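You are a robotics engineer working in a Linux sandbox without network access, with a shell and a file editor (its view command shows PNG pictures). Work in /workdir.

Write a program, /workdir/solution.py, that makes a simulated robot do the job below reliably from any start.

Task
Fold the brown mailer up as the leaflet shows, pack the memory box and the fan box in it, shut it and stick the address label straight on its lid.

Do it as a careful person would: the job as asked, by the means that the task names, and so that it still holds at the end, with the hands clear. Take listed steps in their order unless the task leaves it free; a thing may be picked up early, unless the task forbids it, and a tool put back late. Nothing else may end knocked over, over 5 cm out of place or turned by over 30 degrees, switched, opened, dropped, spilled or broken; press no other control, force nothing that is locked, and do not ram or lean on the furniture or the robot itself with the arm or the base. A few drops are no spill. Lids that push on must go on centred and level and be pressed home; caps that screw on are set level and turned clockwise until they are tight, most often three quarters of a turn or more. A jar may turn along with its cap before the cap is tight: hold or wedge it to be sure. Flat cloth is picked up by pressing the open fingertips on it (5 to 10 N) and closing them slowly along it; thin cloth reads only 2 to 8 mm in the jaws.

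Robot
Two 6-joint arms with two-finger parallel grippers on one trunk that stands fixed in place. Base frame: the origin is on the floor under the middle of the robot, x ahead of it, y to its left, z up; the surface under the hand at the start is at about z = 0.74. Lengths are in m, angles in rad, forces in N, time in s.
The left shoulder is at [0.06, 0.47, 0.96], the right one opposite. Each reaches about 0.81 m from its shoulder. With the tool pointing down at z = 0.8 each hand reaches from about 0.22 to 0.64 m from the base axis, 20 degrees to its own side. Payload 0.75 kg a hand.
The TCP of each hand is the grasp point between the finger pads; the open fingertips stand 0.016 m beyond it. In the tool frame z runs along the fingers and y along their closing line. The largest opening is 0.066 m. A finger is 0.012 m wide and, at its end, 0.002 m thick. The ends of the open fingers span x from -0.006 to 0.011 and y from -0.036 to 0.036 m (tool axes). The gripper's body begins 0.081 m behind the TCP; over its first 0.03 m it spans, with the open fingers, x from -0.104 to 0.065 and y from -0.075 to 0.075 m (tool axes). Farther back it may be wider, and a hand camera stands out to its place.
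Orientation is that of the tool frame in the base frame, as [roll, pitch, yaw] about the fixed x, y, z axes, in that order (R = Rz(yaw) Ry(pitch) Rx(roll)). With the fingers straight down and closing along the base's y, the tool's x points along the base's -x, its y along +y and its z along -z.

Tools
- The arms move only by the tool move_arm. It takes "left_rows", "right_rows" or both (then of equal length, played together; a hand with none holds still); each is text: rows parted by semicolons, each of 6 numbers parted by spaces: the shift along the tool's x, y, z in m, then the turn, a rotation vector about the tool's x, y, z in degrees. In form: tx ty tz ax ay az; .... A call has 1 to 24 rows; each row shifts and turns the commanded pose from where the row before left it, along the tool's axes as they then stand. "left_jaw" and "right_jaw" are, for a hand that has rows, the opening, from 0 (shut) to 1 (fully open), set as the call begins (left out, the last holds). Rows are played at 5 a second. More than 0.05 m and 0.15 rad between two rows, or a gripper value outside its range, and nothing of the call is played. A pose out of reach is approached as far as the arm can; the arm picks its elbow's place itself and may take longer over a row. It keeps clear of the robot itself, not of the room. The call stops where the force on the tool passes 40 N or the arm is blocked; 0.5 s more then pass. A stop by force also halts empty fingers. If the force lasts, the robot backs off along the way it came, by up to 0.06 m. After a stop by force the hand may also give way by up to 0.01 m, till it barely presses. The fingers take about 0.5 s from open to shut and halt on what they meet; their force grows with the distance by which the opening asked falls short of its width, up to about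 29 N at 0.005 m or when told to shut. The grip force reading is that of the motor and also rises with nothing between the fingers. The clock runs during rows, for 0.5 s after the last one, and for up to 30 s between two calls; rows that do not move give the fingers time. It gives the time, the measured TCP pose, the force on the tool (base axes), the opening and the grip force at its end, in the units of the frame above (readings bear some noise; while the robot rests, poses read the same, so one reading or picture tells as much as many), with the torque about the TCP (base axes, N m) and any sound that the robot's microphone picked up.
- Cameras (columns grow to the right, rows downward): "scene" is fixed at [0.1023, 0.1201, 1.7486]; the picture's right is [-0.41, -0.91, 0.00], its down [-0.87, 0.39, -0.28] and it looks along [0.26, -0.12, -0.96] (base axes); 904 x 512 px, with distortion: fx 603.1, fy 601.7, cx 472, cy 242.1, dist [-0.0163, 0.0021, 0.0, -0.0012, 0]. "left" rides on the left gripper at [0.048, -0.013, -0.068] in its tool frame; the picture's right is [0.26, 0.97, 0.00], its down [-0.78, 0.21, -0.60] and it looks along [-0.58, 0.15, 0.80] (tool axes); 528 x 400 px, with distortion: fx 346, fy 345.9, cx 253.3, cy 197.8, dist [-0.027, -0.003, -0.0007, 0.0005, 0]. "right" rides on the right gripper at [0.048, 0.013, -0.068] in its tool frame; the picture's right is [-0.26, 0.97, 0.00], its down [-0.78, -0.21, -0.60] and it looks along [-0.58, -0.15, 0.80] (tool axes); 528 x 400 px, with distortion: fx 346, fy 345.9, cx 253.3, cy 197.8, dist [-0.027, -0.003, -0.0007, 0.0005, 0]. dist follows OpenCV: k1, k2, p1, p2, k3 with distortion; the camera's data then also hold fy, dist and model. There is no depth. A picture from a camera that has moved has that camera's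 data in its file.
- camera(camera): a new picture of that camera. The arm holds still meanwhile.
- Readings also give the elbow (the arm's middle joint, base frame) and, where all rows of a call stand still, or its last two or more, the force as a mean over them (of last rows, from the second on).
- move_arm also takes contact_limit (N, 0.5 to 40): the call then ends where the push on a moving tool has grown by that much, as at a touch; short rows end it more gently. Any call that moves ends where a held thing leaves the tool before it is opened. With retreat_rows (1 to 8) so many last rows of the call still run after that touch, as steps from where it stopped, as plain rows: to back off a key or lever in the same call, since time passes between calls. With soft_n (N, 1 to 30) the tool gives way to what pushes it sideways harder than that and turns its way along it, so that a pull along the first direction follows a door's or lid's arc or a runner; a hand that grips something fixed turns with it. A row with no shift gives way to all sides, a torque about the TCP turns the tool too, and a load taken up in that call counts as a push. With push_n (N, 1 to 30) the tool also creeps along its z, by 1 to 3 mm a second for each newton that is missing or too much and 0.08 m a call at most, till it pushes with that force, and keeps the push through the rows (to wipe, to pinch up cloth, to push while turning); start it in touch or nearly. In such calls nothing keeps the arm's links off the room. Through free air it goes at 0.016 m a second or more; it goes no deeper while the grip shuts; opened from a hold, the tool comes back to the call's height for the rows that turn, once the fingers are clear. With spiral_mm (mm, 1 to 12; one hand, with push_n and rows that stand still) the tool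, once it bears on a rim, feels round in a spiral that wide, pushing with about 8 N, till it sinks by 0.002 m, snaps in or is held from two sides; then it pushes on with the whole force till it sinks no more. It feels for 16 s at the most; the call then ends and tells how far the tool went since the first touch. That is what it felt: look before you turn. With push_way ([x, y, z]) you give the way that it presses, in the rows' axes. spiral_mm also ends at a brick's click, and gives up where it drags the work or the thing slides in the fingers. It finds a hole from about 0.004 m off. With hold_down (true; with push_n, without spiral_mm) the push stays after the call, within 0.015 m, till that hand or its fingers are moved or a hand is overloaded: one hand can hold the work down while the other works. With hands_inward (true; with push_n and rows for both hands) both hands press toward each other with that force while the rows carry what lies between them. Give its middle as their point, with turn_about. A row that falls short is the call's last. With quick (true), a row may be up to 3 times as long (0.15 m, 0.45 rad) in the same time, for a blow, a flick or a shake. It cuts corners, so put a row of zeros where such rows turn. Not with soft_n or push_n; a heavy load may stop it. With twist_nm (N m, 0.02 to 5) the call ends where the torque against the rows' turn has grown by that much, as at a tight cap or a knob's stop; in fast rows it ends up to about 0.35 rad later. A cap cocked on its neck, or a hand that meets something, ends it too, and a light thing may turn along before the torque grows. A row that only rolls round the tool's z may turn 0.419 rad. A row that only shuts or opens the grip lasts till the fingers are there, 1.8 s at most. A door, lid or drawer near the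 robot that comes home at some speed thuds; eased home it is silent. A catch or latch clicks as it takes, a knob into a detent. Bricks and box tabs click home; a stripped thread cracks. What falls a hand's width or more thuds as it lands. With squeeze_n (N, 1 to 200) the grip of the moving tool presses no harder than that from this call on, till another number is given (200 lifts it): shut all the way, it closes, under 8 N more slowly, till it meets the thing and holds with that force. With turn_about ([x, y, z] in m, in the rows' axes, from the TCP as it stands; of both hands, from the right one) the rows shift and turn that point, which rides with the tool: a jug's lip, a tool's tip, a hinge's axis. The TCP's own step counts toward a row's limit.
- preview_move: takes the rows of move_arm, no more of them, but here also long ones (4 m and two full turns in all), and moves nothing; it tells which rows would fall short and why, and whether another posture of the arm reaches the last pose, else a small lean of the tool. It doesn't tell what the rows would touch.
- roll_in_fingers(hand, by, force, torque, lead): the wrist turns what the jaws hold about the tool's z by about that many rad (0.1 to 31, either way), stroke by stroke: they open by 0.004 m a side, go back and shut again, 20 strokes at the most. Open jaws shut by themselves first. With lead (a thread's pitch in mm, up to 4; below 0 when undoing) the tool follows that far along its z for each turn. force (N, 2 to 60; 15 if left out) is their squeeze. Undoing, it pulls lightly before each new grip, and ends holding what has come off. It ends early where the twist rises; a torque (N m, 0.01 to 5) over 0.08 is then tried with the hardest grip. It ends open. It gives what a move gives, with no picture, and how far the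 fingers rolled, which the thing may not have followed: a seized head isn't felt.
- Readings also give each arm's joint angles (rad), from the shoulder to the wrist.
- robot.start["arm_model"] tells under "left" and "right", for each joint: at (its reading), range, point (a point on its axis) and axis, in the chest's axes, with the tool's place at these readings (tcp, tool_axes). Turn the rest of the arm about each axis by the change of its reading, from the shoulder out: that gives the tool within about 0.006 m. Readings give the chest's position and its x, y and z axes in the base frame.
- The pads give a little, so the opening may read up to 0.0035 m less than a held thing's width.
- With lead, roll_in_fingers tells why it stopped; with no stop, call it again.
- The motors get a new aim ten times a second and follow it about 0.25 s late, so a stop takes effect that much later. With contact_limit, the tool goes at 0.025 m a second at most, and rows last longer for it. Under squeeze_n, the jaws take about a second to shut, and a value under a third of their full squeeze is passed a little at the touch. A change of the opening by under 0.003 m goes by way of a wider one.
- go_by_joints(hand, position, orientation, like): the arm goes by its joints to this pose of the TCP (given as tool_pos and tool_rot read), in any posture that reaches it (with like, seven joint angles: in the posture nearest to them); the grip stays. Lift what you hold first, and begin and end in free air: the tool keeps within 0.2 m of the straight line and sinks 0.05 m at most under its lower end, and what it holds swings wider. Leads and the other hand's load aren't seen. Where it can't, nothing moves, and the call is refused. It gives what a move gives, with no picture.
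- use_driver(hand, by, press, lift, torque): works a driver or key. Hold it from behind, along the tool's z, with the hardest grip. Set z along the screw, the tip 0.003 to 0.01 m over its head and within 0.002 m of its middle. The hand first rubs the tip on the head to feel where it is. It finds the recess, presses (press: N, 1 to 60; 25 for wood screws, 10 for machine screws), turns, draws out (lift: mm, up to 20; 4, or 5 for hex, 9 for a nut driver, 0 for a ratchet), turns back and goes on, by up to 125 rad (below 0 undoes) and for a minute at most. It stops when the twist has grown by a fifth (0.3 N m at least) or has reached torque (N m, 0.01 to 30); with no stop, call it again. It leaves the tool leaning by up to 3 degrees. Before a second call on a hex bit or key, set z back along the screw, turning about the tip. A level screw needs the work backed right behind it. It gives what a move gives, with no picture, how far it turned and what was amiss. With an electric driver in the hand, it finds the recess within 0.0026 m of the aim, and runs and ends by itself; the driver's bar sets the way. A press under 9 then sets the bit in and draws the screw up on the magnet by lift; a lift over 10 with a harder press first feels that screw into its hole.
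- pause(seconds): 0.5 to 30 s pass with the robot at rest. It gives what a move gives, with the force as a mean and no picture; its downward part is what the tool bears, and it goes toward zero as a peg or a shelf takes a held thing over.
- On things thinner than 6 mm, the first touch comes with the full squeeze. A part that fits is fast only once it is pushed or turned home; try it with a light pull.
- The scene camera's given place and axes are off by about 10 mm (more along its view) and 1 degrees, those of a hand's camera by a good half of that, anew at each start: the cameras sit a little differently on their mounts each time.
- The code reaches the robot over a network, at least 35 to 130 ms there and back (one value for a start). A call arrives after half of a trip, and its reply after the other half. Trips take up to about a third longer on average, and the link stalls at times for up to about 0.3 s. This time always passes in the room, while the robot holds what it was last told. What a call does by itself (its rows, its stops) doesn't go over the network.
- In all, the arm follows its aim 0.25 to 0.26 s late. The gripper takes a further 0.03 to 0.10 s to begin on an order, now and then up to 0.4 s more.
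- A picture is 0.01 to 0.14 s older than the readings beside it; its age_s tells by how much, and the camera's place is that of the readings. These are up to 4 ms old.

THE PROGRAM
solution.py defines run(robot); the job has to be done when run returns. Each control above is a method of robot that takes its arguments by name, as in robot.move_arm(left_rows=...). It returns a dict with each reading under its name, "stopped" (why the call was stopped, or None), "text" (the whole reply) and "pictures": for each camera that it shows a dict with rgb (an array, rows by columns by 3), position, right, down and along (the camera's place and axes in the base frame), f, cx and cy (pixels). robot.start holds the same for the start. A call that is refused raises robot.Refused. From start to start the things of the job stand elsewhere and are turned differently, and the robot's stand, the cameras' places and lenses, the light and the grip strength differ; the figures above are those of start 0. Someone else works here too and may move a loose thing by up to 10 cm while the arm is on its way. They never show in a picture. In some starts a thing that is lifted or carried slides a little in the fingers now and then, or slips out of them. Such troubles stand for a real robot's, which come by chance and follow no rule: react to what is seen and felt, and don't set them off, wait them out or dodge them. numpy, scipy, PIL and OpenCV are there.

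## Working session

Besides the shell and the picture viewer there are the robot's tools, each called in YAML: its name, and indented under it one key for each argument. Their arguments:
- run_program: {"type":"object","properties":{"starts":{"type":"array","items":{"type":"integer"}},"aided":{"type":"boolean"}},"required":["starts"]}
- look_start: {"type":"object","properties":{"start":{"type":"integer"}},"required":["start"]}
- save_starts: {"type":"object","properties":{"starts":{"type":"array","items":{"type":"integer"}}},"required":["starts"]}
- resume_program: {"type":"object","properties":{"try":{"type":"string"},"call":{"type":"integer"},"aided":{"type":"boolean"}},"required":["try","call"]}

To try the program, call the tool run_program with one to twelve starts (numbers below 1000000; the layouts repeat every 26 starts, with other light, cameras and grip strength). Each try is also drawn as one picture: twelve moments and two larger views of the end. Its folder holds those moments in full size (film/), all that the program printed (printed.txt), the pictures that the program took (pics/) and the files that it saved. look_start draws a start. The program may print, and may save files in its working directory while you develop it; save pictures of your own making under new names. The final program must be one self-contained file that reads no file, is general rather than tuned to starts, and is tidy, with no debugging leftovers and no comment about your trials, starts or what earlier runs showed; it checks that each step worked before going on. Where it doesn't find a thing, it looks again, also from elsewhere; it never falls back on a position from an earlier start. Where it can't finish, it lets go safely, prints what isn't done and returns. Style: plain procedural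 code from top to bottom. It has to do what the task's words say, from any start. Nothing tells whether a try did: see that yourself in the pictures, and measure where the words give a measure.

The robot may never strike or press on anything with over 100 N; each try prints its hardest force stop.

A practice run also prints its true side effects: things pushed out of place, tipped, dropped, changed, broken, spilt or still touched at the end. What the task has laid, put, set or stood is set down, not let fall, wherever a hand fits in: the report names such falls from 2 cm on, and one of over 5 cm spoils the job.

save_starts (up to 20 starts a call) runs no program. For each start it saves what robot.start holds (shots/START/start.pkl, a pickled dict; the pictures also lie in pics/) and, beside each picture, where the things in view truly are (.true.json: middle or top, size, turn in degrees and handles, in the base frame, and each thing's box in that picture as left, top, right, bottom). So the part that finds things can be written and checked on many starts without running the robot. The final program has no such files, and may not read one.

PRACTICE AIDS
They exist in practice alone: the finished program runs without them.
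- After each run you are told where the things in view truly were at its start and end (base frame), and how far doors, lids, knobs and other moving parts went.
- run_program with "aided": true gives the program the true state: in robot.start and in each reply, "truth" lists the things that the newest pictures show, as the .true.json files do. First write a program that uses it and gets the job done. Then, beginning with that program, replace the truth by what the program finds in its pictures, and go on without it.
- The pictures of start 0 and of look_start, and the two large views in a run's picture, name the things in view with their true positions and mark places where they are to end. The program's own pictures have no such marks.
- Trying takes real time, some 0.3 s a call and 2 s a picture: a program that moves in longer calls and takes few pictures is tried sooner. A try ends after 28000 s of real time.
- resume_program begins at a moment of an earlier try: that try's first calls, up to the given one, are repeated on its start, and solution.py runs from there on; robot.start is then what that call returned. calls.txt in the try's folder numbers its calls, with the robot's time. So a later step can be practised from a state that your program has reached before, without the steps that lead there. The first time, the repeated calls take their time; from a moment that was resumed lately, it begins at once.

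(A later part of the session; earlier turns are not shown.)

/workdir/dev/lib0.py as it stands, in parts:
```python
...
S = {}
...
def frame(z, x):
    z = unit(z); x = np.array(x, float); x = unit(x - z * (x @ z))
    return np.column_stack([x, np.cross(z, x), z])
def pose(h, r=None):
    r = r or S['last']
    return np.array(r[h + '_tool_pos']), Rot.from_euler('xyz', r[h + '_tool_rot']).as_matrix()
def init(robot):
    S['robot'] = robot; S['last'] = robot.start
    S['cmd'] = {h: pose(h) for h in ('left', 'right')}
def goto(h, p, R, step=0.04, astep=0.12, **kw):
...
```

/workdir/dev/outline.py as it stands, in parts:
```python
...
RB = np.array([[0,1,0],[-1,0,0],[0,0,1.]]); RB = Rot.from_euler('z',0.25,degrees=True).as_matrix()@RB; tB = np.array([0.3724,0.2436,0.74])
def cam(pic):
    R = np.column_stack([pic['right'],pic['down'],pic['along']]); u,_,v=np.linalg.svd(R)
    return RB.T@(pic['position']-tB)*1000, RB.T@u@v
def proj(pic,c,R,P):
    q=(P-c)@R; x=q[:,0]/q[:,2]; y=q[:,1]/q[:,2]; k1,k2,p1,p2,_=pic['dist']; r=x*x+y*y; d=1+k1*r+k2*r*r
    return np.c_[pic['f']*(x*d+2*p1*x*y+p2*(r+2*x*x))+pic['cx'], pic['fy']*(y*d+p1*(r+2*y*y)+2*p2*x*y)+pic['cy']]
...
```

```bash
cd /workdir; cat > dev/outline2.py <<'E'
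exec(open('dev/outline.py').read().split('half=[')[0])
half=np.array([(0,-114),(5.5,-115.5),(9.3,-119.3),(10.8,-124.5),(90,-124.5),(90,-122.5),(118,-121),(143,-108),(143,-62),(139,-58),(161.3,-56.5),(161.3,-52.5),(234,-50),(234,-38),(236,-36),(236,-20),(234,-18),(234,18),(236,20),(236,36),(234,38),(234,50),(161.3,52.5),(161.3,56.5),(139,58),(143,62),(143,108),(118,121),(90,122.5),(82,127),(92,128.5),(102,133),(112,140.5),(122,150.5),(132,163),(143,179),(143,212),(82,230),(82,234),(77,234),(77,275),(75.5,282.5),(71,289),(64.5,293.5),(57,295),(0,295),
  (82,-40),(87,-40),(87,-16),(82,-16),(82,16),(87,16),(87,40),(82,40)],float)
nh=len(half)-8
E=[(i,i+1) for i in range(nh-1) if i not in (9,23,28)]+[(nh+j+(i+1)%4,nh+j+i) for j in (0,4) for i in range(4)]
I=[];T=[];SG=[]
for sg in (1,-1):
  for i,j in E:
    l=np.linalg.norm(half[i]-half[j])
    for t in np.arange(1.5,l-1,2): I.append((i,j));T.append(t/l);SG.append(sg)
I=np.array(I);T=np.array(T)[:,None];SG=np.array(SG)
def pts(h):
    a,b=h[I[:,0]],h[I[:,1]]; P=a+(b-a)*T; d=(b-a)/np.linalg.norm(b-a,axis=1)[:,None]
    return np.c_[P[:,0]*SG,P[:,1],np.full(len(P),3.)],np.c_[d[:,1]*SG,-d[:,0],0*SG]
CP=[];CN=[]
for sg in (1,-1):
    for u,v0,v1 in [(93.3,-12,12),(90,62,118),(90,-118,-62),(82,132,226),(161.3,-48,48),(168.1,-48,48)]:
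        for v in np.arange(v0,v1,2): CP.append((u*sg,v,3));CN.append((1,0,0))
for v in (-56.5,56.5,124.7):
    for u in np.arange(-76,77,2): CP.append((u,v,3));CN.append((0,1,0))
CP=np.array(CP,float);CN=np.array(CN,float)
X=np.tile(np.r_[2,-8,-3,np.radians([0,-.5,3.3])],(8,1)); h=half.copy()
pre=[]
for l in L:
    pic=l['pic']; im=pic['rgb'].astype(float); g=(im[...,0]-im[...,2])/(im.sum(2)+30)
    dark=(im.sum(2)<230).astype(np.uint8); dark=cv2.dilate(cv2.erode(dark,np.ones((7,7))),np.ones((15,15)))
    pre.append((g,dark,cv2.GaussianBlur(np.log(im.sum(2)+10),(0,0),1.0),*cam(pic)))
for it,rng in enumerate([16,10,8,6,5,4,3,3,3]):
    M=[]
    for l,x,(g,dark,lum,c0,R0) in zip(L,X,pre):
        pic=l['pic']; c=c0+x[:3]; R=Rot.from_rotvec(x[3:]).as_matrix()@R0
        P,N=pts(h); z=np.where(((c-P)*N).sum(1)>0,0,3); P[:,2]=z; ne=len(P)
        P=np.r_[P,CP];N=np.r_[N,CN]
        a=proj(pic,c,R,P); b=proj(pic,c,R,P+np.c_[-N[:,1],N[:,0],N[:,2]])-a; n=np.c_[b[:,1],-b[:,0]]; n/=np.linalg.norm(n,axis=1)[:,None]
        n*=np.sign(((proj(pic,c,R,P+N)-a)*n).sum(1))[:,None]
        s=np.arange(-rng-3,rng+3.01,0.25); q=a[:,None]+s[None,:,None]*n[:,None]
        v=map_coordinates(g,[q[...,1],q[...,0]],order=1,cval=np.nan); dk=map_coordinates(dark,[q[...,1],q[...,0]],order=0,cval=1)
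        w=map_coordinates(lum,[q[...,1],q[...,0]],order=1,cval=np.nan)
        d=np.nan_to_num(np.r_[(v[:,8:-16]-v[:,16:-8])[:ne],(w[:,:-24]+w[:,24:]-2*w[:,12:-12])[ne:]])*(1-dk[:,12:-12]); k=d.argmax(1); ok=d.max(1)>0.04
        ok[:ne]&=z>0
        M.append((pic,c0,R0,ok,a+s[12:-12][k][:,None]*n,n,z))
    def f(y):
        hh=y[48:].reshape(-1,2); P,_=pts(hh); r=[(hh-half).ravel()*(10 if it<3 else .1)]
        for x,(pic,c0,R0,ok,tgt,n,z) in zip(y[:48].reshape(8,6),M):
            P[:,2]=z; r+= [((proj(pic,c0+x[:3],Rot.from_rotvec(x[3:]).as_matrix()@R0,np.r_[P,CP][ok])-tgt[ok])*n[ok]).sum(1)]
        return np.concatenate(r)
    r=least_squares(f,np.r_[X.ravel(),h.ravel()],loss='cauchy',f_scale=rng/4,x_scale='jac',max_nfev=15); X=r.x[:48].reshape(8,6); h=r.x[48:].reshape(-1,2)
print(np.median(abs(r.fun))); print([tuple(map(float,a)) for a in h.round(1)])
out=[]
for l,x,(g,dark,lum,c0,R0) in zip(L,X,pre):
    pic=l['pic']; c=c0+x[:3]; R=Rot.from_rotvec(x[3:]).as_matrix()@R0
    tcp=RB.T@(np.array(l['r']['left_tool_pos'])-tB)*1000
    print('cam d',RB@x[:3],'rot',np.degrees(RB@x[3:]),'tcp d',RB@(c+R@R0.T@(tcp-c0)-tcp))
    U,V=np.meshgrid(np.arange(-250,250,1/4),np.arange(310,-140,-1/4))
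    q=proj(pic,c,R,np.c_[U.ravel(),V.ravel(),np.full(U.size,3.)]).reshape(*U.shape,2).astype(np.float32)
    w=cv2.remap(1-dark.astype(np.float32),q[...,0],q[...,1],0)/np.sqrt((U-c[0])**2+(V-c[1])**2+c[2]**2)
    o=cv2.remap(pic['rgb'],q[...,0],q[...,1],cv2.INTER_CUBIC)
    if not out: out=[o,w]
    else: m=w>out[1]; out[0][m]=o[m]; out[1][m]=w[m]
o=out[0]
for a,b in h: cv2.circle(o,(int((a+250)*4),int((310-b)*4)),2,(255,0,0),-1)
pr=o[:,800:1200].mean((1,2)); k=np.arange((310-245)*4,(310-225)*4); print('tuck crease',310-k[np.argmin(pr[k]-(pr[k-12]+pr[k+12])/2)]/4)
cv2.imwrite('/tmp/a.png',cv2.resize(o[...,::-1],None,fx=.7,fy=.7,interpolation=cv2.INTER_AREA))
E
time python3 dev/outline2.py
```

```text
0.25000000000000344
[(0.0, -113.9), (5.5, -115.4), (9.3, -119.3), (10.8, -124.5), (90.0, -124.4), (90.0, -122.5), (118.0, -120.4), (142.5, -106.2), (142.4, -62.1), (139.0, -58.0), (161.3, -56.5), (161.3, -53.9), (234.0, -50.4), (234.0, -38.0), (236.1, -36.0), (236.1, -20.0), (234.0, -18.0), (234.0, 18.0), (236.0, 20.0), (236.0, 36.0), (234.0, 38.0), (234.0, 51.2), (161.3, 54.0), (161.3, 56.5), (139.0, 58.0), (142.2, 62.0), (142.9, 106.6), (118.0, 120.9), (90.0, 122.5), (82.0, 127.0), (92.0, 128.6), (102.0, 133.0), (112.1, 140.4), (122.1, 150.4), (134.5, 163.0), (141.9, 179.0), (140.8, 207.3), (82.0, 228.4), (82.0, 234.0), (77.1, 234.0), (77.3, 275.0), (75.5, 282.5), (71.0, 289.0), (64.5, 293.5), (57.0, 296.2), (-0.0, 296.5), (84.7, -40.0), (88.7, -40.0), (88.8, -16.0), (84.5, -16.0), (84.7, 16.1), (88.4, 16.1), (88.9, 40.0), (84.7, 40.0)]
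cam d [ -7.74 -12.4   -3.7 ] rot [-0.32 -2.37  3.27] tcp d [ -4.51 -11.64  -2.84]
cam d [ -7.14 -11.75  -3.26] rot [-0.26 -2.29  3.38] tcp d [ -3.97 -10.79  -2.37]
cam d [-7.08 -9.55 -2.93] rot [ 0.74 -2.49  3.16] tcp d [-3.51 -8.36 -2.83]
cam d [ -8.37 -11.18  -2.98] rot [ 0.76 -2.61  3.29] tcp d [-4.59 -9.99 -2.91]
cam d [ -8.11 -11.75  -2.64] rot [ 0.65 -2.19  3.44] tcp d [ -5.02 -10.73  -2.57]
cam d [-4.18e+21 -1.82e+19 -3.99e+04] rot [   929.43 -14415.21     97.73] tcp d [-4.18e+21 -1.82e+19 -3.99e+04]
cam d [-6.82 -8.93 -3.3 ] rot [-0.28 -2.71  3.42] tcp d [-3.05 -8.06 -2.29]
cam d [-5.34 -9.02 -2.96] rot [-0.07 -2.05  3.2 ] tcp d [-2.47 -7.96 -2.22]
tuck crease 234.0/workdir/dev/outline2.py:34: RuntimeWarning: invalid value encountered in divide
  a=proj(pic,c,R,P); b=proj(pic,c,R,P+np.c_[-N[:,1],N[:,0],N[:,2]])-a; n=np.c_[b[:,1],-b[:,0]]; n/=np.linalg.norm(n,axis=1)[:,None]

real	0m14.888s
user	0m23.240s
sys	0m1.291s
```

View /tmp/a.png

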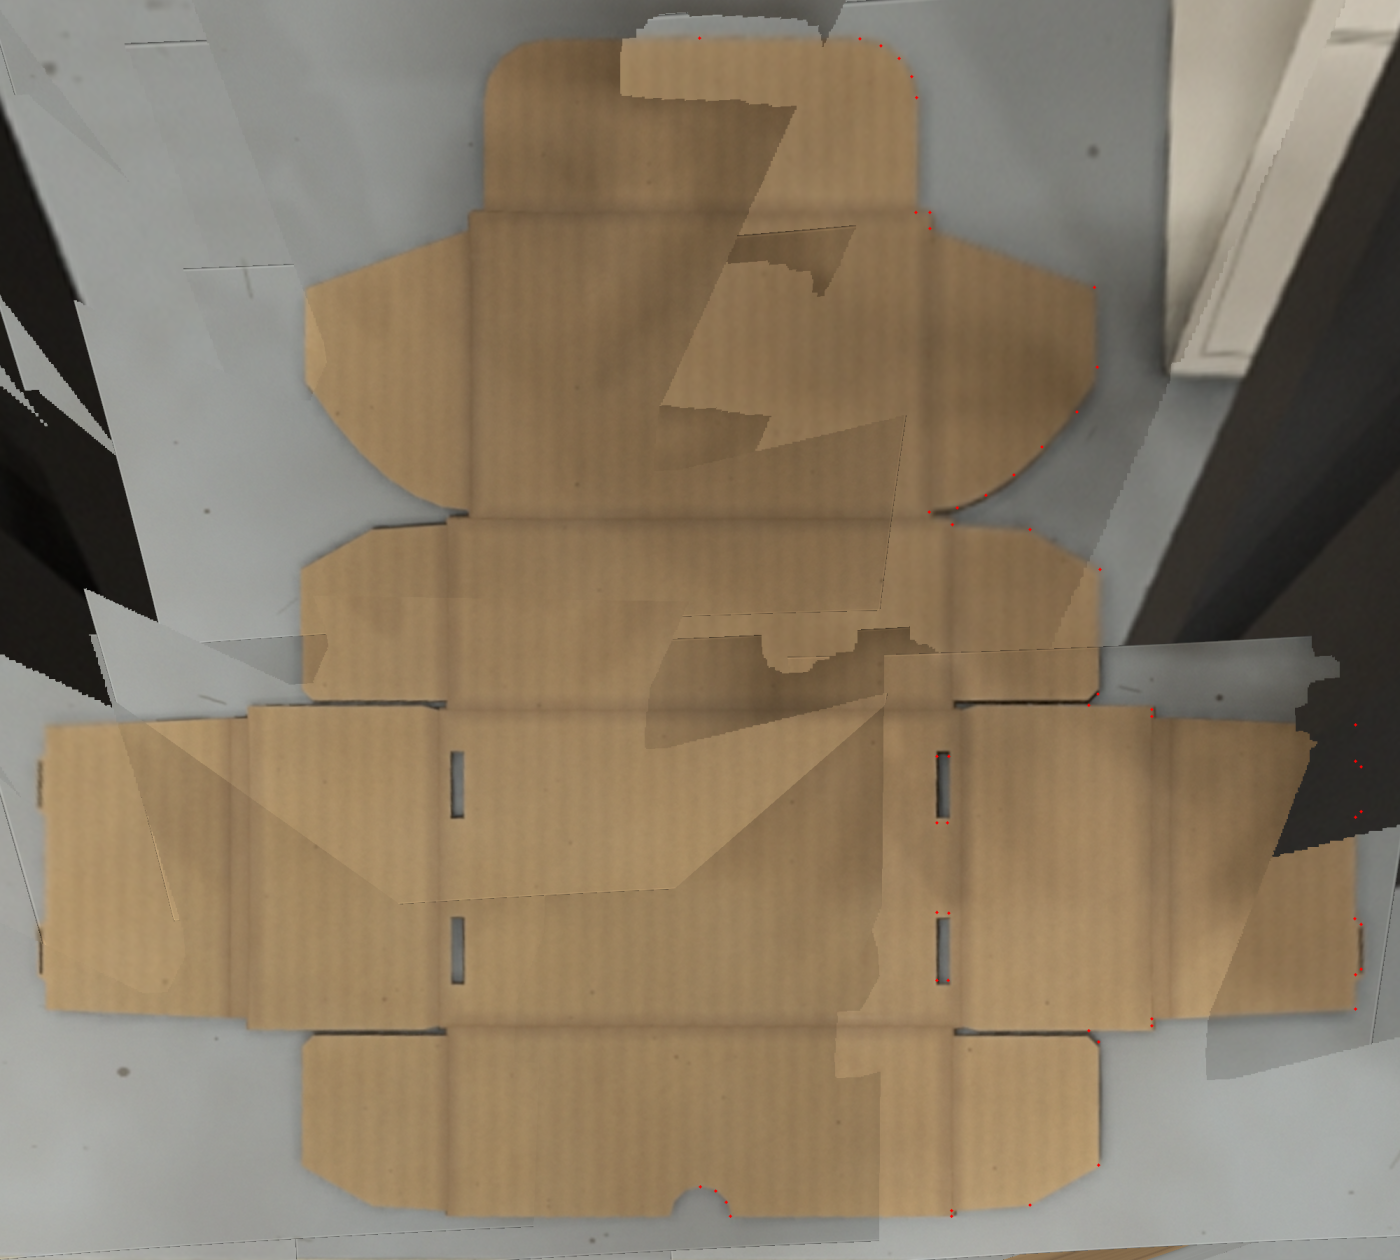

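```bash
cd /workdir; cat > dev/kin.py <<'E'
import numpy as np
from scipy.spatial.transform import Rotation as Rot
SIDE = {'left': -1, 'right': 1}
UP, FORE, HAND, BEND = np.hypot(0.3, 0.05955), 0.3, 0.1998, np.arctan2(0.05955, 0.3)
def ry(a): c, s = np.cos(a), np.sin(a); return np.array([[c, 0, s], [0, 1, 0], [-s, 0, c]])
def rz(a): c, s = np.cos(a), np.sin(a); return np.array([[c, -s, 0], [s, c, 0], [0, 0, 1]])
def fk(h, q):
    s = SIDE[h]; A = rz(s * q[0]); B = A @ ry(q[1] + q[2]); R = B @ rz(s * q[3]) @ ry(q[4]) @ rz(s * q[5])
    return np.array([0.06, -0.47 * s, 0.96]) + UP * (A @ ry(q[1] + BEND))[:, 2] + FORE * B[:, 2] + HAND * R[:, 2], R
def ik(h, p, R, near):
    s = SIDE[h]; w = p - HAND * R[:, 2] - [0.06, -0.47 * s, 0.96]; d = np.linalg.norm(w)
    a = np.arctan2(np.hypot(w[0], w[1]), w[2])
    q0 = s * np.arctan2(w[1], w[0]); q1 = a - np.arccos((UP**2 + d * d - FORE**2) / (2 * UP * d)) - BEND
    q2 = np.pi - np.arccos((UP**2 + FORE**2 - d * d) / (2 * UP * FORE)) + BEND
    M = (rz(s * q0) @ ry(q1 + q2)).T @ R
    out = [np.array([q0, q1, q2, s * np.arctan2(f * M[1, 2], f * M[0, 2]), f * np.arccos(np.clip(M[2, 2], -1, 1)), s * np.arctan2(f * M[2, 1], -f * M[2, 0])]) for f in (1, -1)]
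    return min(out, key=lambda q: np.abs(q - near).sum())
def joints(r, h): return np.array(r[h + '_joint angles'])[[0, 1, 3, 4, 5, 6]]
E
cat > dev/e3.py <<'E'
def run(robot):
    init(robot); L=[]
    rng = np.random.default_rng(0)
    h='left'
    R = frame([0,0,-1],[-1,0,0]); p=np.array([0.38,0.25,0.9])
    goto(h,p,R)
    q0 = ik(h,p,R,joints(S['last'],h))
    import builtins
    def go(q, **kw):
        p,R = fk(h,q)
        pr=builtins.print; builtins.print=lambda *a,**k:None
        r=goto(h,p,R,**kw); builtins.print=pr
        return ik(h,*pose(h),q)
    for j in range(6):
        o=[]
        for d in [0.005,0.01,0.015,0.02,0.03,0.04,0.06,0.08,0.08,0.07,0.06,0.05,0.04,0.03,0.02,0,-0.02,-0.04,0]:
            q=q0.copy(); q[j]+=d
            o.append('%d:%.1f'%(d*1000,(go(q)-q0)[j]*1000))
        print('J',j,*o)
    r=goto(h,[0.38,0.25,0.79],R,left_jaw=0)
    for z in [0.775,0.77,0.765,0.76,0.755,0.75,0.745,0.74,0.735,0.73,0.74,0.75,0.76,0.77,0.78]:
        r=goto(h,[0.38,0.25,z],R)
    r=goto(h,[0.38,0.25,0.72],R,step=0.005,contact_limit=6); print(r['text'][:300])
    r=goto(h,[0.38,0.25,0.72],R)
    r=goto(h,[0.38,0.25,0.76],R)
    print(robot.preview_move(left_rows='0 0 -0.05 0 0 0;-0.5 0 0 0 0 0'))
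E
cat dev/lib0.py dev/kin.py dev/e3.py > solution.py; cat > /tmp/t.py <<'E'
exec(open('dev/kin.py').read()); import pickle
np.set_printoptions(precision=1, suppress=True, linewidth=160)
for l in pickle.load(open('runs/004_start0/log.pkl','rb'))[:12:2]:
  for h in ['left','right']:
    r=l['r']; q=joints(r,h); p,R=fk(h,q); print(h,(p-r[h+'_tool_pos'])*1000, Rot.from_matrix(R@Rot.from_euler('xyz',r[h+'_tool_rot']).as_matrix().T).as_rotvec()*1000, (q-ik(h,*l['cmd'][h],q))*1000)
E
python3 /tmp/t.py
```

```text
left [-0.  -0.1 -0.1] [-0.5  2.1 -1.3] [ -0.4   4.9  20.   -8.  -14.5   4.5]
right [-0.4  0.1 -0.8] [0.6 1.7 1.3] [ 0.3 -0.4  3.2  0.1 -3.5 -1. ]
left [-0.3 -0.2 -0.2] [-0.8  2.1 -0.9] [  1.9  -5.5 -10.8   9.6   2.1   0.3]
right [-0.3  0.2 -0.6] [0.6 1.7 1.3] [ 0.3 -0.4  3.2  0.1 -3.5 -1. ]
left [-0.4 -0.2 -0.1] [ 0.3  2.6 -2. ] [ 2.3 -5.8  6.1 -7.3 -4.4 -3.1]
right [-0.3  0.2 -0.5] [0.6 1.7 1.3] [ 0.3 -0.4  3.2  0.1 -3.5 -1. ]
left [0.2 0.1 0.4] [-1.2 -2.1  0.6] [  3.5  21.1 -12.3   7.6   0.5   6.1]
right [-0.2  0.2 -0.5] [0.6 1.7 1.3] [ 0.3 -0.4  3.2  0.1 -3.5 -1. ]
left [-0.4  0.3 -0.6] [-0.1  2.7 -0.3] [ -7.5  14.4  -0.3  -3.    0.3 -10.5]
right [-0.1 -0.3  0.1] [-0.5 -1.1  1. ] [  3.4 -11.7   8.4  10.3  -5.  -11.2]
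left [0.2 0.1 0.2] [-0.9 -0.  -1.5] [-1.5  7.4  0.7 -7.  -3.7  3.1]
right [-0.3  0.1 -0.5] [-1.4 -0.9  0.4] [  3.4  -9.7   8.4  10.3  -5.  -11.2]
```

run_program:
  starts: [0]

```text
start 0: the program ran to its end; ended at 105 s after 135 calls; force stops 1, the hardest at 45 N; side effects: none; picture: runs/005_start0/film.png
truly, at the start (base frame, m): brown mailer middle [0.372, 0.244, 0.741], turned -90.0 degrees; memory box middle [0.349, -0.075, 0.748], turned 179.0 degrees; brown mailer inside top [0.376, 0.244, 0.743], turned -90.0 degrees; fan box middle [0.486, -0.017, 0.751], turned 91.0 degrees; address label middle [0.357, -0.228, 0.815], turned -115.0 degrees; brown mailer back wall middle [0.463, 0.244, 0.741], turned to -0.0 degrees (shut 90.0, open 0.0); brown mailer right back ear middle [0.462, 0.129, 0.741], turned to 0.0 degrees (shut 90.0, open 0.0); brown mailer lid middle [0.552, 0.244, 0.741], turned to -0.0 degrees (shut 90.0, open 0.0); brown mailer left back ear middle [0.461, 0.359, 0.741], turned to 0.0 degrees (shut 90.0, open 0.0); brown mailer right outer wall middle [0.373, 0.116, 0.741], turned to -0.0 degrees (shut 90.0, open 0.0); brown mailer right inner wall middle [0.373, 0.042, 0.741], turned to 0.0 degrees (shut 90.0, open 0.0); brown mailer left outer wall middle [0.372, 0.371, 0.741], turned to -0.0 degrees (shut 90.0, open 0.0); brown mailer front wall middle [0.282, 0.243, 0.741], turned to 0.0 degrees (shut 90.0, open 0.0); label feeder middle [0.381, -0.24, 0.777], turned -115.0 degrees; brown mailer right lid wing middle [0.552, 0.137, 0.741], turned to 0.0 degrees (shut 90.0, open 0.0); brown mailer left lid wing middle [0.551, 0.351, 0.741], turned to 0.0 degrees (shut 90.0, open 0.0)
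truly, at the end (base frame, m): brown mailer middle [0.374, 0.242, 0.741], turned -90.0 degrees; memory box middle [0.349, -0.075, 0.748], turned 179.0 degrees; brown mailer inside top [0.378, 0.242, 0.743], turned -90.0 degrees; fan box middle [0.486, -0.017, 0.751], turned 91.0 degrees; address label middle [0.357, -0.228, 0.815], turned -115.0 degrees; brown mailer back wall middle [0.464, 0.242, 0.742], turned to 0.0 degrees (shut 90.0, open 0.0); brown mailer front wall middle [0.284, 0.241, 0.742], turned to 0.1 degrees (shut 90.0, open 0.0); brown mailer left outer wall middle [0.373, 0.369, 0.742], turned to 0.0 degrees (shut 90.0, open 0.0); brown mailer right outer wall middle [0.374, 0.114, 0.742], turned to 0.0 degrees (shut 90.0, open 0.0); brown mailer left back ear middle [0.463, 0.357, 0.742], turned to 0.0 degrees (shut 90.0, open 0.0); brown mailer left front ear middle [0.284, 0.356, 0.742], turned to 0.0 degrees (shut 90.0, open 0.0); brown mailer right back ear middle [0.463, 0.127, 0.742], turned to 0.1 degrees (shut 90.0, open 0.0); brown mailer right front ear middle [0.285, 0.126, 0.742], turned to 0.0 degrees (shut 90.0, open 0.0); brown mailer left wall top middle [0.373, 0.407, 0.742], turned to 0.0 degrees (shut 90.0, open 0.0); brown mailer right wall top middle [0.374, 0.077, 0.742], turned to -0.0 degrees (shut 90.0, open 0.0); brown mailer lid middle [0.553, 0.242, 0.742], turned to -0.0 degrees (shut 90.0, open 0.0)
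truly, parts that move: brown mailer back wall turns from 90 (shut) to 0 (open) degrees: -0 at the start, -0 to -0 on the way, 0 at the end; brown mailer right back ear turns from 90 (shut) to 0 (open) degrees: 0 at the start, 0 to 0.1 on the way, 0.1 at the end; brown mailer lid turns from 90 (shut) to 0 (open) degrees: -0 at the start, -0 to -0 on the way, -0 at the end; brown mailer left back ear turns from 90 (shut) to 0 (open) degrees: 0 at the start, 0 to 0 on the way, 0 at the end; brown mailer right outer wall turns from 90 (shut) to 0 (open) degrees: -0 at the start, -0 to -0 on the way, 0 at the end; brown mailer right inner wall turns from 90 (shut) to 0 (open) degrees: 0 at the start, 0 to 0 on the way, 0 at the end; brown mailer left outer wall turns from 90 (shut) to 0 (open) degrees: -0 at the start, -0 to -0 on the way, 0 at the end; brown mailer front wall turns from 90 (shut) to 0 (open) degrees: 0 at the start, 0 to 0.1 on the way, 0.1 at the end
[]
left t 93.2 cmd [0.38 0.25 0.75] err mm [ 3.3 -1.9  9.1] deg [-0.0922 -0.3435 -0.3207] F [-3.9, 3.8, 13.9] None []
left t 93.9 cmd [0.38  0.25  0.745] err mm [ 3.4 -1.9 14. ] deg [-0.0922 -0.3435 -0.3207] F [-7.8, 5.5, 24.9] None []
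left t 94.7 cmd [0.38 0.25 0.74] err mm [ 3.9 -2.1 18.9] deg [-0.2071 -0.4578 -0.3213] F [-12.1, 7.1, 34.3] None []
left t 95.6 cmd [0.38  0.25  0.735] err mm [ 5.3 -4.1 24.2] deg [-0.4367 -0.9159 -0.2093] F [1.1, -0.9, 0.4] stopped in row 1 (left hand): the force on the tool passed its limit at 45 N (the readings are from after the stop); the commanded pose is now the measured one []
left t 96.3 cmd [0.38 0.25 0.73] err mm [ 5.2 -4.  29.1] deg [-0.3221 -0.9162 -0.2084] F [-3.4, 1.6, 8.3] None []
left t 97.1 cmd [0.38 0.25 0.74] err mm [ 3.1 -2.3 19.3] deg [ 0.0905 -0.2867 -0.3202] F [1.5, -0.5, -2.9] None []
left t 97.8 cmd [0.38 0.25 0.75] err mm [ 2.7 -1.9 17.4] deg [ 0.2056 -0.115  -0.2056] F [2.6, -3.1, -4.2] None []
left t 98.6 cmd [0.38 0.25 0.76] err mm [ 2.4 -1.9 18.4] deg [ 0.0908 -0.2293 -0.2057] F [3.0, -2.2, -3.9] None []
left t 99.3 cmd [0.38 0.25 0.77] err mm [ 1.5 -1.3 17.2] deg [ 0.2056 -0.115  -0.2056] F [1.7, -2.1, -4.8] None []
left t 100.1 cmd [0.38 0.25 0.78] err mm [ 0.3 -0.4 17.1] deg [ 0.3779  0.1139 -0.2062] F [0.7, -0.6, -4.6] None []
left t 103.2 cmd [0.38 0.25 0.72] err mm [ 5.6 -4.1 39.3] deg [-0.4376 -0.9155 -0.3239] F [-0.5, -0.2, -0.2] stopped in row 13 (left hand): the force on the tool changed by as much as was asked; the commanded pose now lies on the row's line, as far along as the tool got []
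clock: 103.2
left_tool_pos: [0.3856, 0.2459, 0.7593]
left_tool_rot: [-3.134, 0.016, 3.136]
left_ft_force: [-0.5, -0.2, -0.2]
left_wrist_torque: [-0.04, -0.1, -0.04]
left_width: 0.0001
left_grip_force: 0.1
left_joint angles: [0.604, 0.522, 0.0, 1.93, -0.003, 0.674, 0.602]
left_elbow: [0.2282, 0.353, 
left t 104.0 cmd [0.38 0.25 0.72] err mm [ 5.2 -3.8 39.3] deg [-0.3227 -0.8012 -0.3227] F [0.0, 0.0, -0.6] None []
left t 104.9 cmd [0.38 0.25 0.76] err mm [ 1.3 -1.1 34.6] deg [ 0.3204 -0.0006 -0.2058] F [0.8, -0.6, -4.1] None []
{'stopped': None, 'text': 'left hand would fall short: row 2 (row 2: joint 2 at its end (1 is at the shoulder); short by 0.268 m and 0.0 rad; no clear posture reaches the last pose from here)', 'left hand would fall short': 'row 2 (row 2: joint 2 at its end (1 is at the shoulder); short by 0.268 m and 0.0 rad; no clear posture reaches the last pose from here)', 'pictures': {}}
```

```bash
cd /workdir; grep '^J' runs/005*/printed.txt
```

```text
J 0 5:-1.3 10:3.3 15:8.9 20:16.7 30:25.7 40:33.3 60:59.0 80:77.5 80:78.0 70:77.0 60:66.7 50:56.0 40:43.8 30:33.3 20:25.6 0:3.5 -20:-12.0 -40:-35.6 0:-1.4
J 1 5:-1.5 10:0.9 15:3.6 20:7.7 30:18.3 40:31.4 60:46.9 80:67.9 80:69.0 70:68.7 60:70.1 50:65.9 40:54.9 30:37.0 20:32.3 0:14.7 -20:-6.2 -40:-26.9 0:-11.9
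J 2 5:-1.3 10:1.7 15:3.4 20:11.3 30:20.1 40:28.8 60:51.9 80:64.6 80:64.4 70:64.2 60:63.7 50:52.0 40:44.0 30:27.6 20:23.2 0:3.1 -20:-18.5 -40:-40.0 0:-10.3
J 3 5:0.4 10:6.7 15:6.7 20:12.3 30:26.7 40:41.0 60:55.0 80:72.5 80:74.4 70:73.2 60:60.3 50:49.8 40:40.1 30:37.0 20:24.8 0:2.1 -20:-18.6 -40:-40.8 0:-6.5
J 4 5:3.8 10:14.6 15:15.7 20:26.4 30:36.2 40:44.1 60:58.4 80:81.0 80:80.8 70:70.3 60:62.3 50:49.3 40:40.3 30:34.4 20:25.4 0:9.0 -20:-16.6 -40:-29.6 0:-5.2
J 5 5:-0.5 10:7.7 15:6.0 20:6.0 30:24.0 40:31.9 60:54.0 80:71.0 80:70.8 70:71.5 60:71.0 50:52.9 40:52.8 30:42.6 20:25.5 0:9.2 -20:-14.9 -40:-25.2 0:-7.0
```

```bash
cd /workdir
cat > dev/lib1.py <<'E'
import numpy as np, cv2, time, pickle
from scipy.spatial.transform import Rotation as Rot
np.set_printoptions(precision=1, suppress=True, linewidth=200)
S = {}
LOG = []
HANDS = ('left', 'right')
STICK = np.array([4.5, 12.5, 6.5, 3, 3, 8.5]) / 1000
LOW = np.array([-3.05, -1.81, 0.30, -3.0, -1.80, -3.02]); HIGH = np.array([3.05, 1.20, 3.1, 3.0, 2.16, 3.02])
def unit(v):
    v = np.array(v, float); return v / np.linalg.norm(v)
def frame(z, x):
    z = unit(z); x = np.array(x, float); x = unit(x - z * (x @ z))
    return np.column_stack([x, np.cross(z, x), z])
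def pose(h, r=None):
    r = r or S['last']
    return np.array(r[h + '_tool_pos']), Rot.from_euler('xyz', r[h + '_tool_rot']).as_matrix()
def init(robot):
    S['robot'] = robot; S['last'] = robot.start
    S['cmd'] = {h: pose(h) for h in HANDS}; S['aim'] = dict(S['cmd']); S['lead'] = {h: np.zeros(6) for h in HANDS}
    S['q'] = {h: joints(robot.start, h) for h in HANDS}
def line(a, b, step=0.035, astep=0.11):
    (p0, R0), (p, R) = a, b
    p = np.array(p, float); rv = Rot.from_matrix(R0.T @ R).as_rotvec()
    n = int(max(1, np.ceil(np.linalg.norm(p - p0) / step), np.ceil(np.linalg.norm(rv) / astep)))
    return [(p0 + (p - p0) * i / n, R0 @ Rot.from_rotvec(rv * i / n).as_matrix()) for i in range(1, n + 1)]
def play(paths, **kw):
    n = max(map(len, paths.values()))
    for k in range(0, n, 24):
        args = {}
        for h, path in paths.items():
            rows = []
            for i in range(k, min(n, k + 24)):
                S['aim'][h] = path[min(i, len(path) - 1)]
                q = ik(h, *S['aim'][h], S['q'][h])
                if not np.all((q > LOW - .02) & (q < HIGH + .02)): raise RuntimeError(f'reach {h} {S["aim"][h][0]*1000} {q*57.3}')
                S['lead'][h] = np.clip(S['lead'][h] + 3 * (q - S['q'][h]), -STICK, STICK); S['q'][h] = q
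                p, R = fk(h, q + S['lead'][h]); p0, R0 = S['cmd'][h]; S['cmd'][h] = p, R
                rows.append(' '.join('%.5f' % v for v in np.r_[R0.T @ (p - p0), np.degrees(Rot.from_matrix(R0.T @ R).as_rotvec())]))
            args[h + '_rows'] = ';'.join(rows)
        S['last'] = r = S['robot'].move_arm(**args, **kw)
        head = r['text'].split('clock')[0]
        if head.strip(): print('!!', head)
        if r['stopped']:
            print('STOP', r['stopped'])
            for h in paths: S['cmd'][h] = S['aim'][h] = pose(h); S['q'][h] = joints(r, h); S['lead'][h] *= 0
            break
    return r
def goto(h, p, R=None, step=0.035, astep=0.11, **kw):
    return play({h: line(S['aim'][h], (p, S['aim'][h][1] if R is None else R), step, astep)}, **kw)
def swing(goals, **kw):
    paths = {}
    for h, q in goals.items():
        q0 = S['q'][h]
        for n in range(1, 200):
            P = [fk(h, q0 + (q - q0) * i / n) for i in range(n + 1)]
            if all(np.linalg.norm(a[0] - b[0]) < 0.033 and Rot.from_matrix(a[1].T @ b[1]).magnitude() < 0.11 for a, b in zip(P, P[1:])): break
        paths[h] = P[1:]
    return play(paths, **kw)
def snap(c):
    r2 = S['robot'].camera(camera=c)
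    LOG.append(dict(r=S['last'], cam=c, pic=r2['pictures'][c], truth=r2.get('truth'), cmd=dict(S['cmd']), aim=dict(S['aim']), lead=dict(S['lead'])))
    return r2
def tell(tag=''):
    r = S['last']; T = {t['name']: t for t in r.get('truth', [])}
    m = T.get('brown mailer', {})
    print(tag, r['clock'], *[f"{h[0]} e{(pose(h)[0]-S['aim'][h][0])*1000} F{np.array(r[h+'_ft_force']).round()}" for h in HANDS], m.get('centre'), m.get('yaw'), m.get('tilt'),
          *['%s=%.0f' % (''.join(w[0] for w in n.split()[2:]), t['now']) for n, t in T.items() if abs(t.get('now', 0)) > 0.7], r.get('sound', ''))
E
cat > dev/e4.py <<'E'
def run(robot):
    init(robot)
    T = {t['name']: t for t in robot.start['truth']}; m = np.array(T['brown mailer']['centre'])
    rng = np.random.default_rng(int(m[0]*1000))
    for h, N in (('left', 26), ('right', 14)):
        s = SIDE[h]; al = unit([-0.58, -0.15*s, 0.8]); cp = np.array([0.048, 0.013*s, -0.068])
        k = 0
        while k < N:
            R = Rot.random(random_state=rng).as_matrix(); a = R @ al
            if a[2] > -0.6 or R[2,2] > -0.4: continue
            p = m + [rng.uniform(0, .06), rng.uniform(-.06, .04), 0] - a * rng.uniform(0.2, 0.34) - R @ cp
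            if p[2] < 0.83 or p[0] > (0.46 if p[1] > 0.2 else 0.40) or p[0] < 0.27: continue
            with np.errstate(all='ignore'): q = ik(h, p, R, S['q'][h])
            if not np.all((q > LOW+.05) & (q < HIGH-.05)) or q[4] < 0.3 or abs(q[3]) > 1.7 or np.abs(q - S['q'][h]).max() > 1.5: continue
            if min(fk(h, S['q'][h] + (q - S['q'][h]) * t)[0][2] for t in np.linspace(0, 1, 10)) < 0.82: continue
            if (p - 0.15*R[:,2])[0] > (0.5 if h=='left' else 0.38): continue
            swing({h: q}); tell(h); snap(h); k += 1
        if h == 'left': swing({h: np.array([-0.1, 0.1, 1.4, 0, 1.5, 0])})
    pickle.dump(LOG, open('log.pkl','wb'))
E
cat dev/lib1.py dev/kin.py dev/e4.py > solution.py
```

```text
(no output)
```

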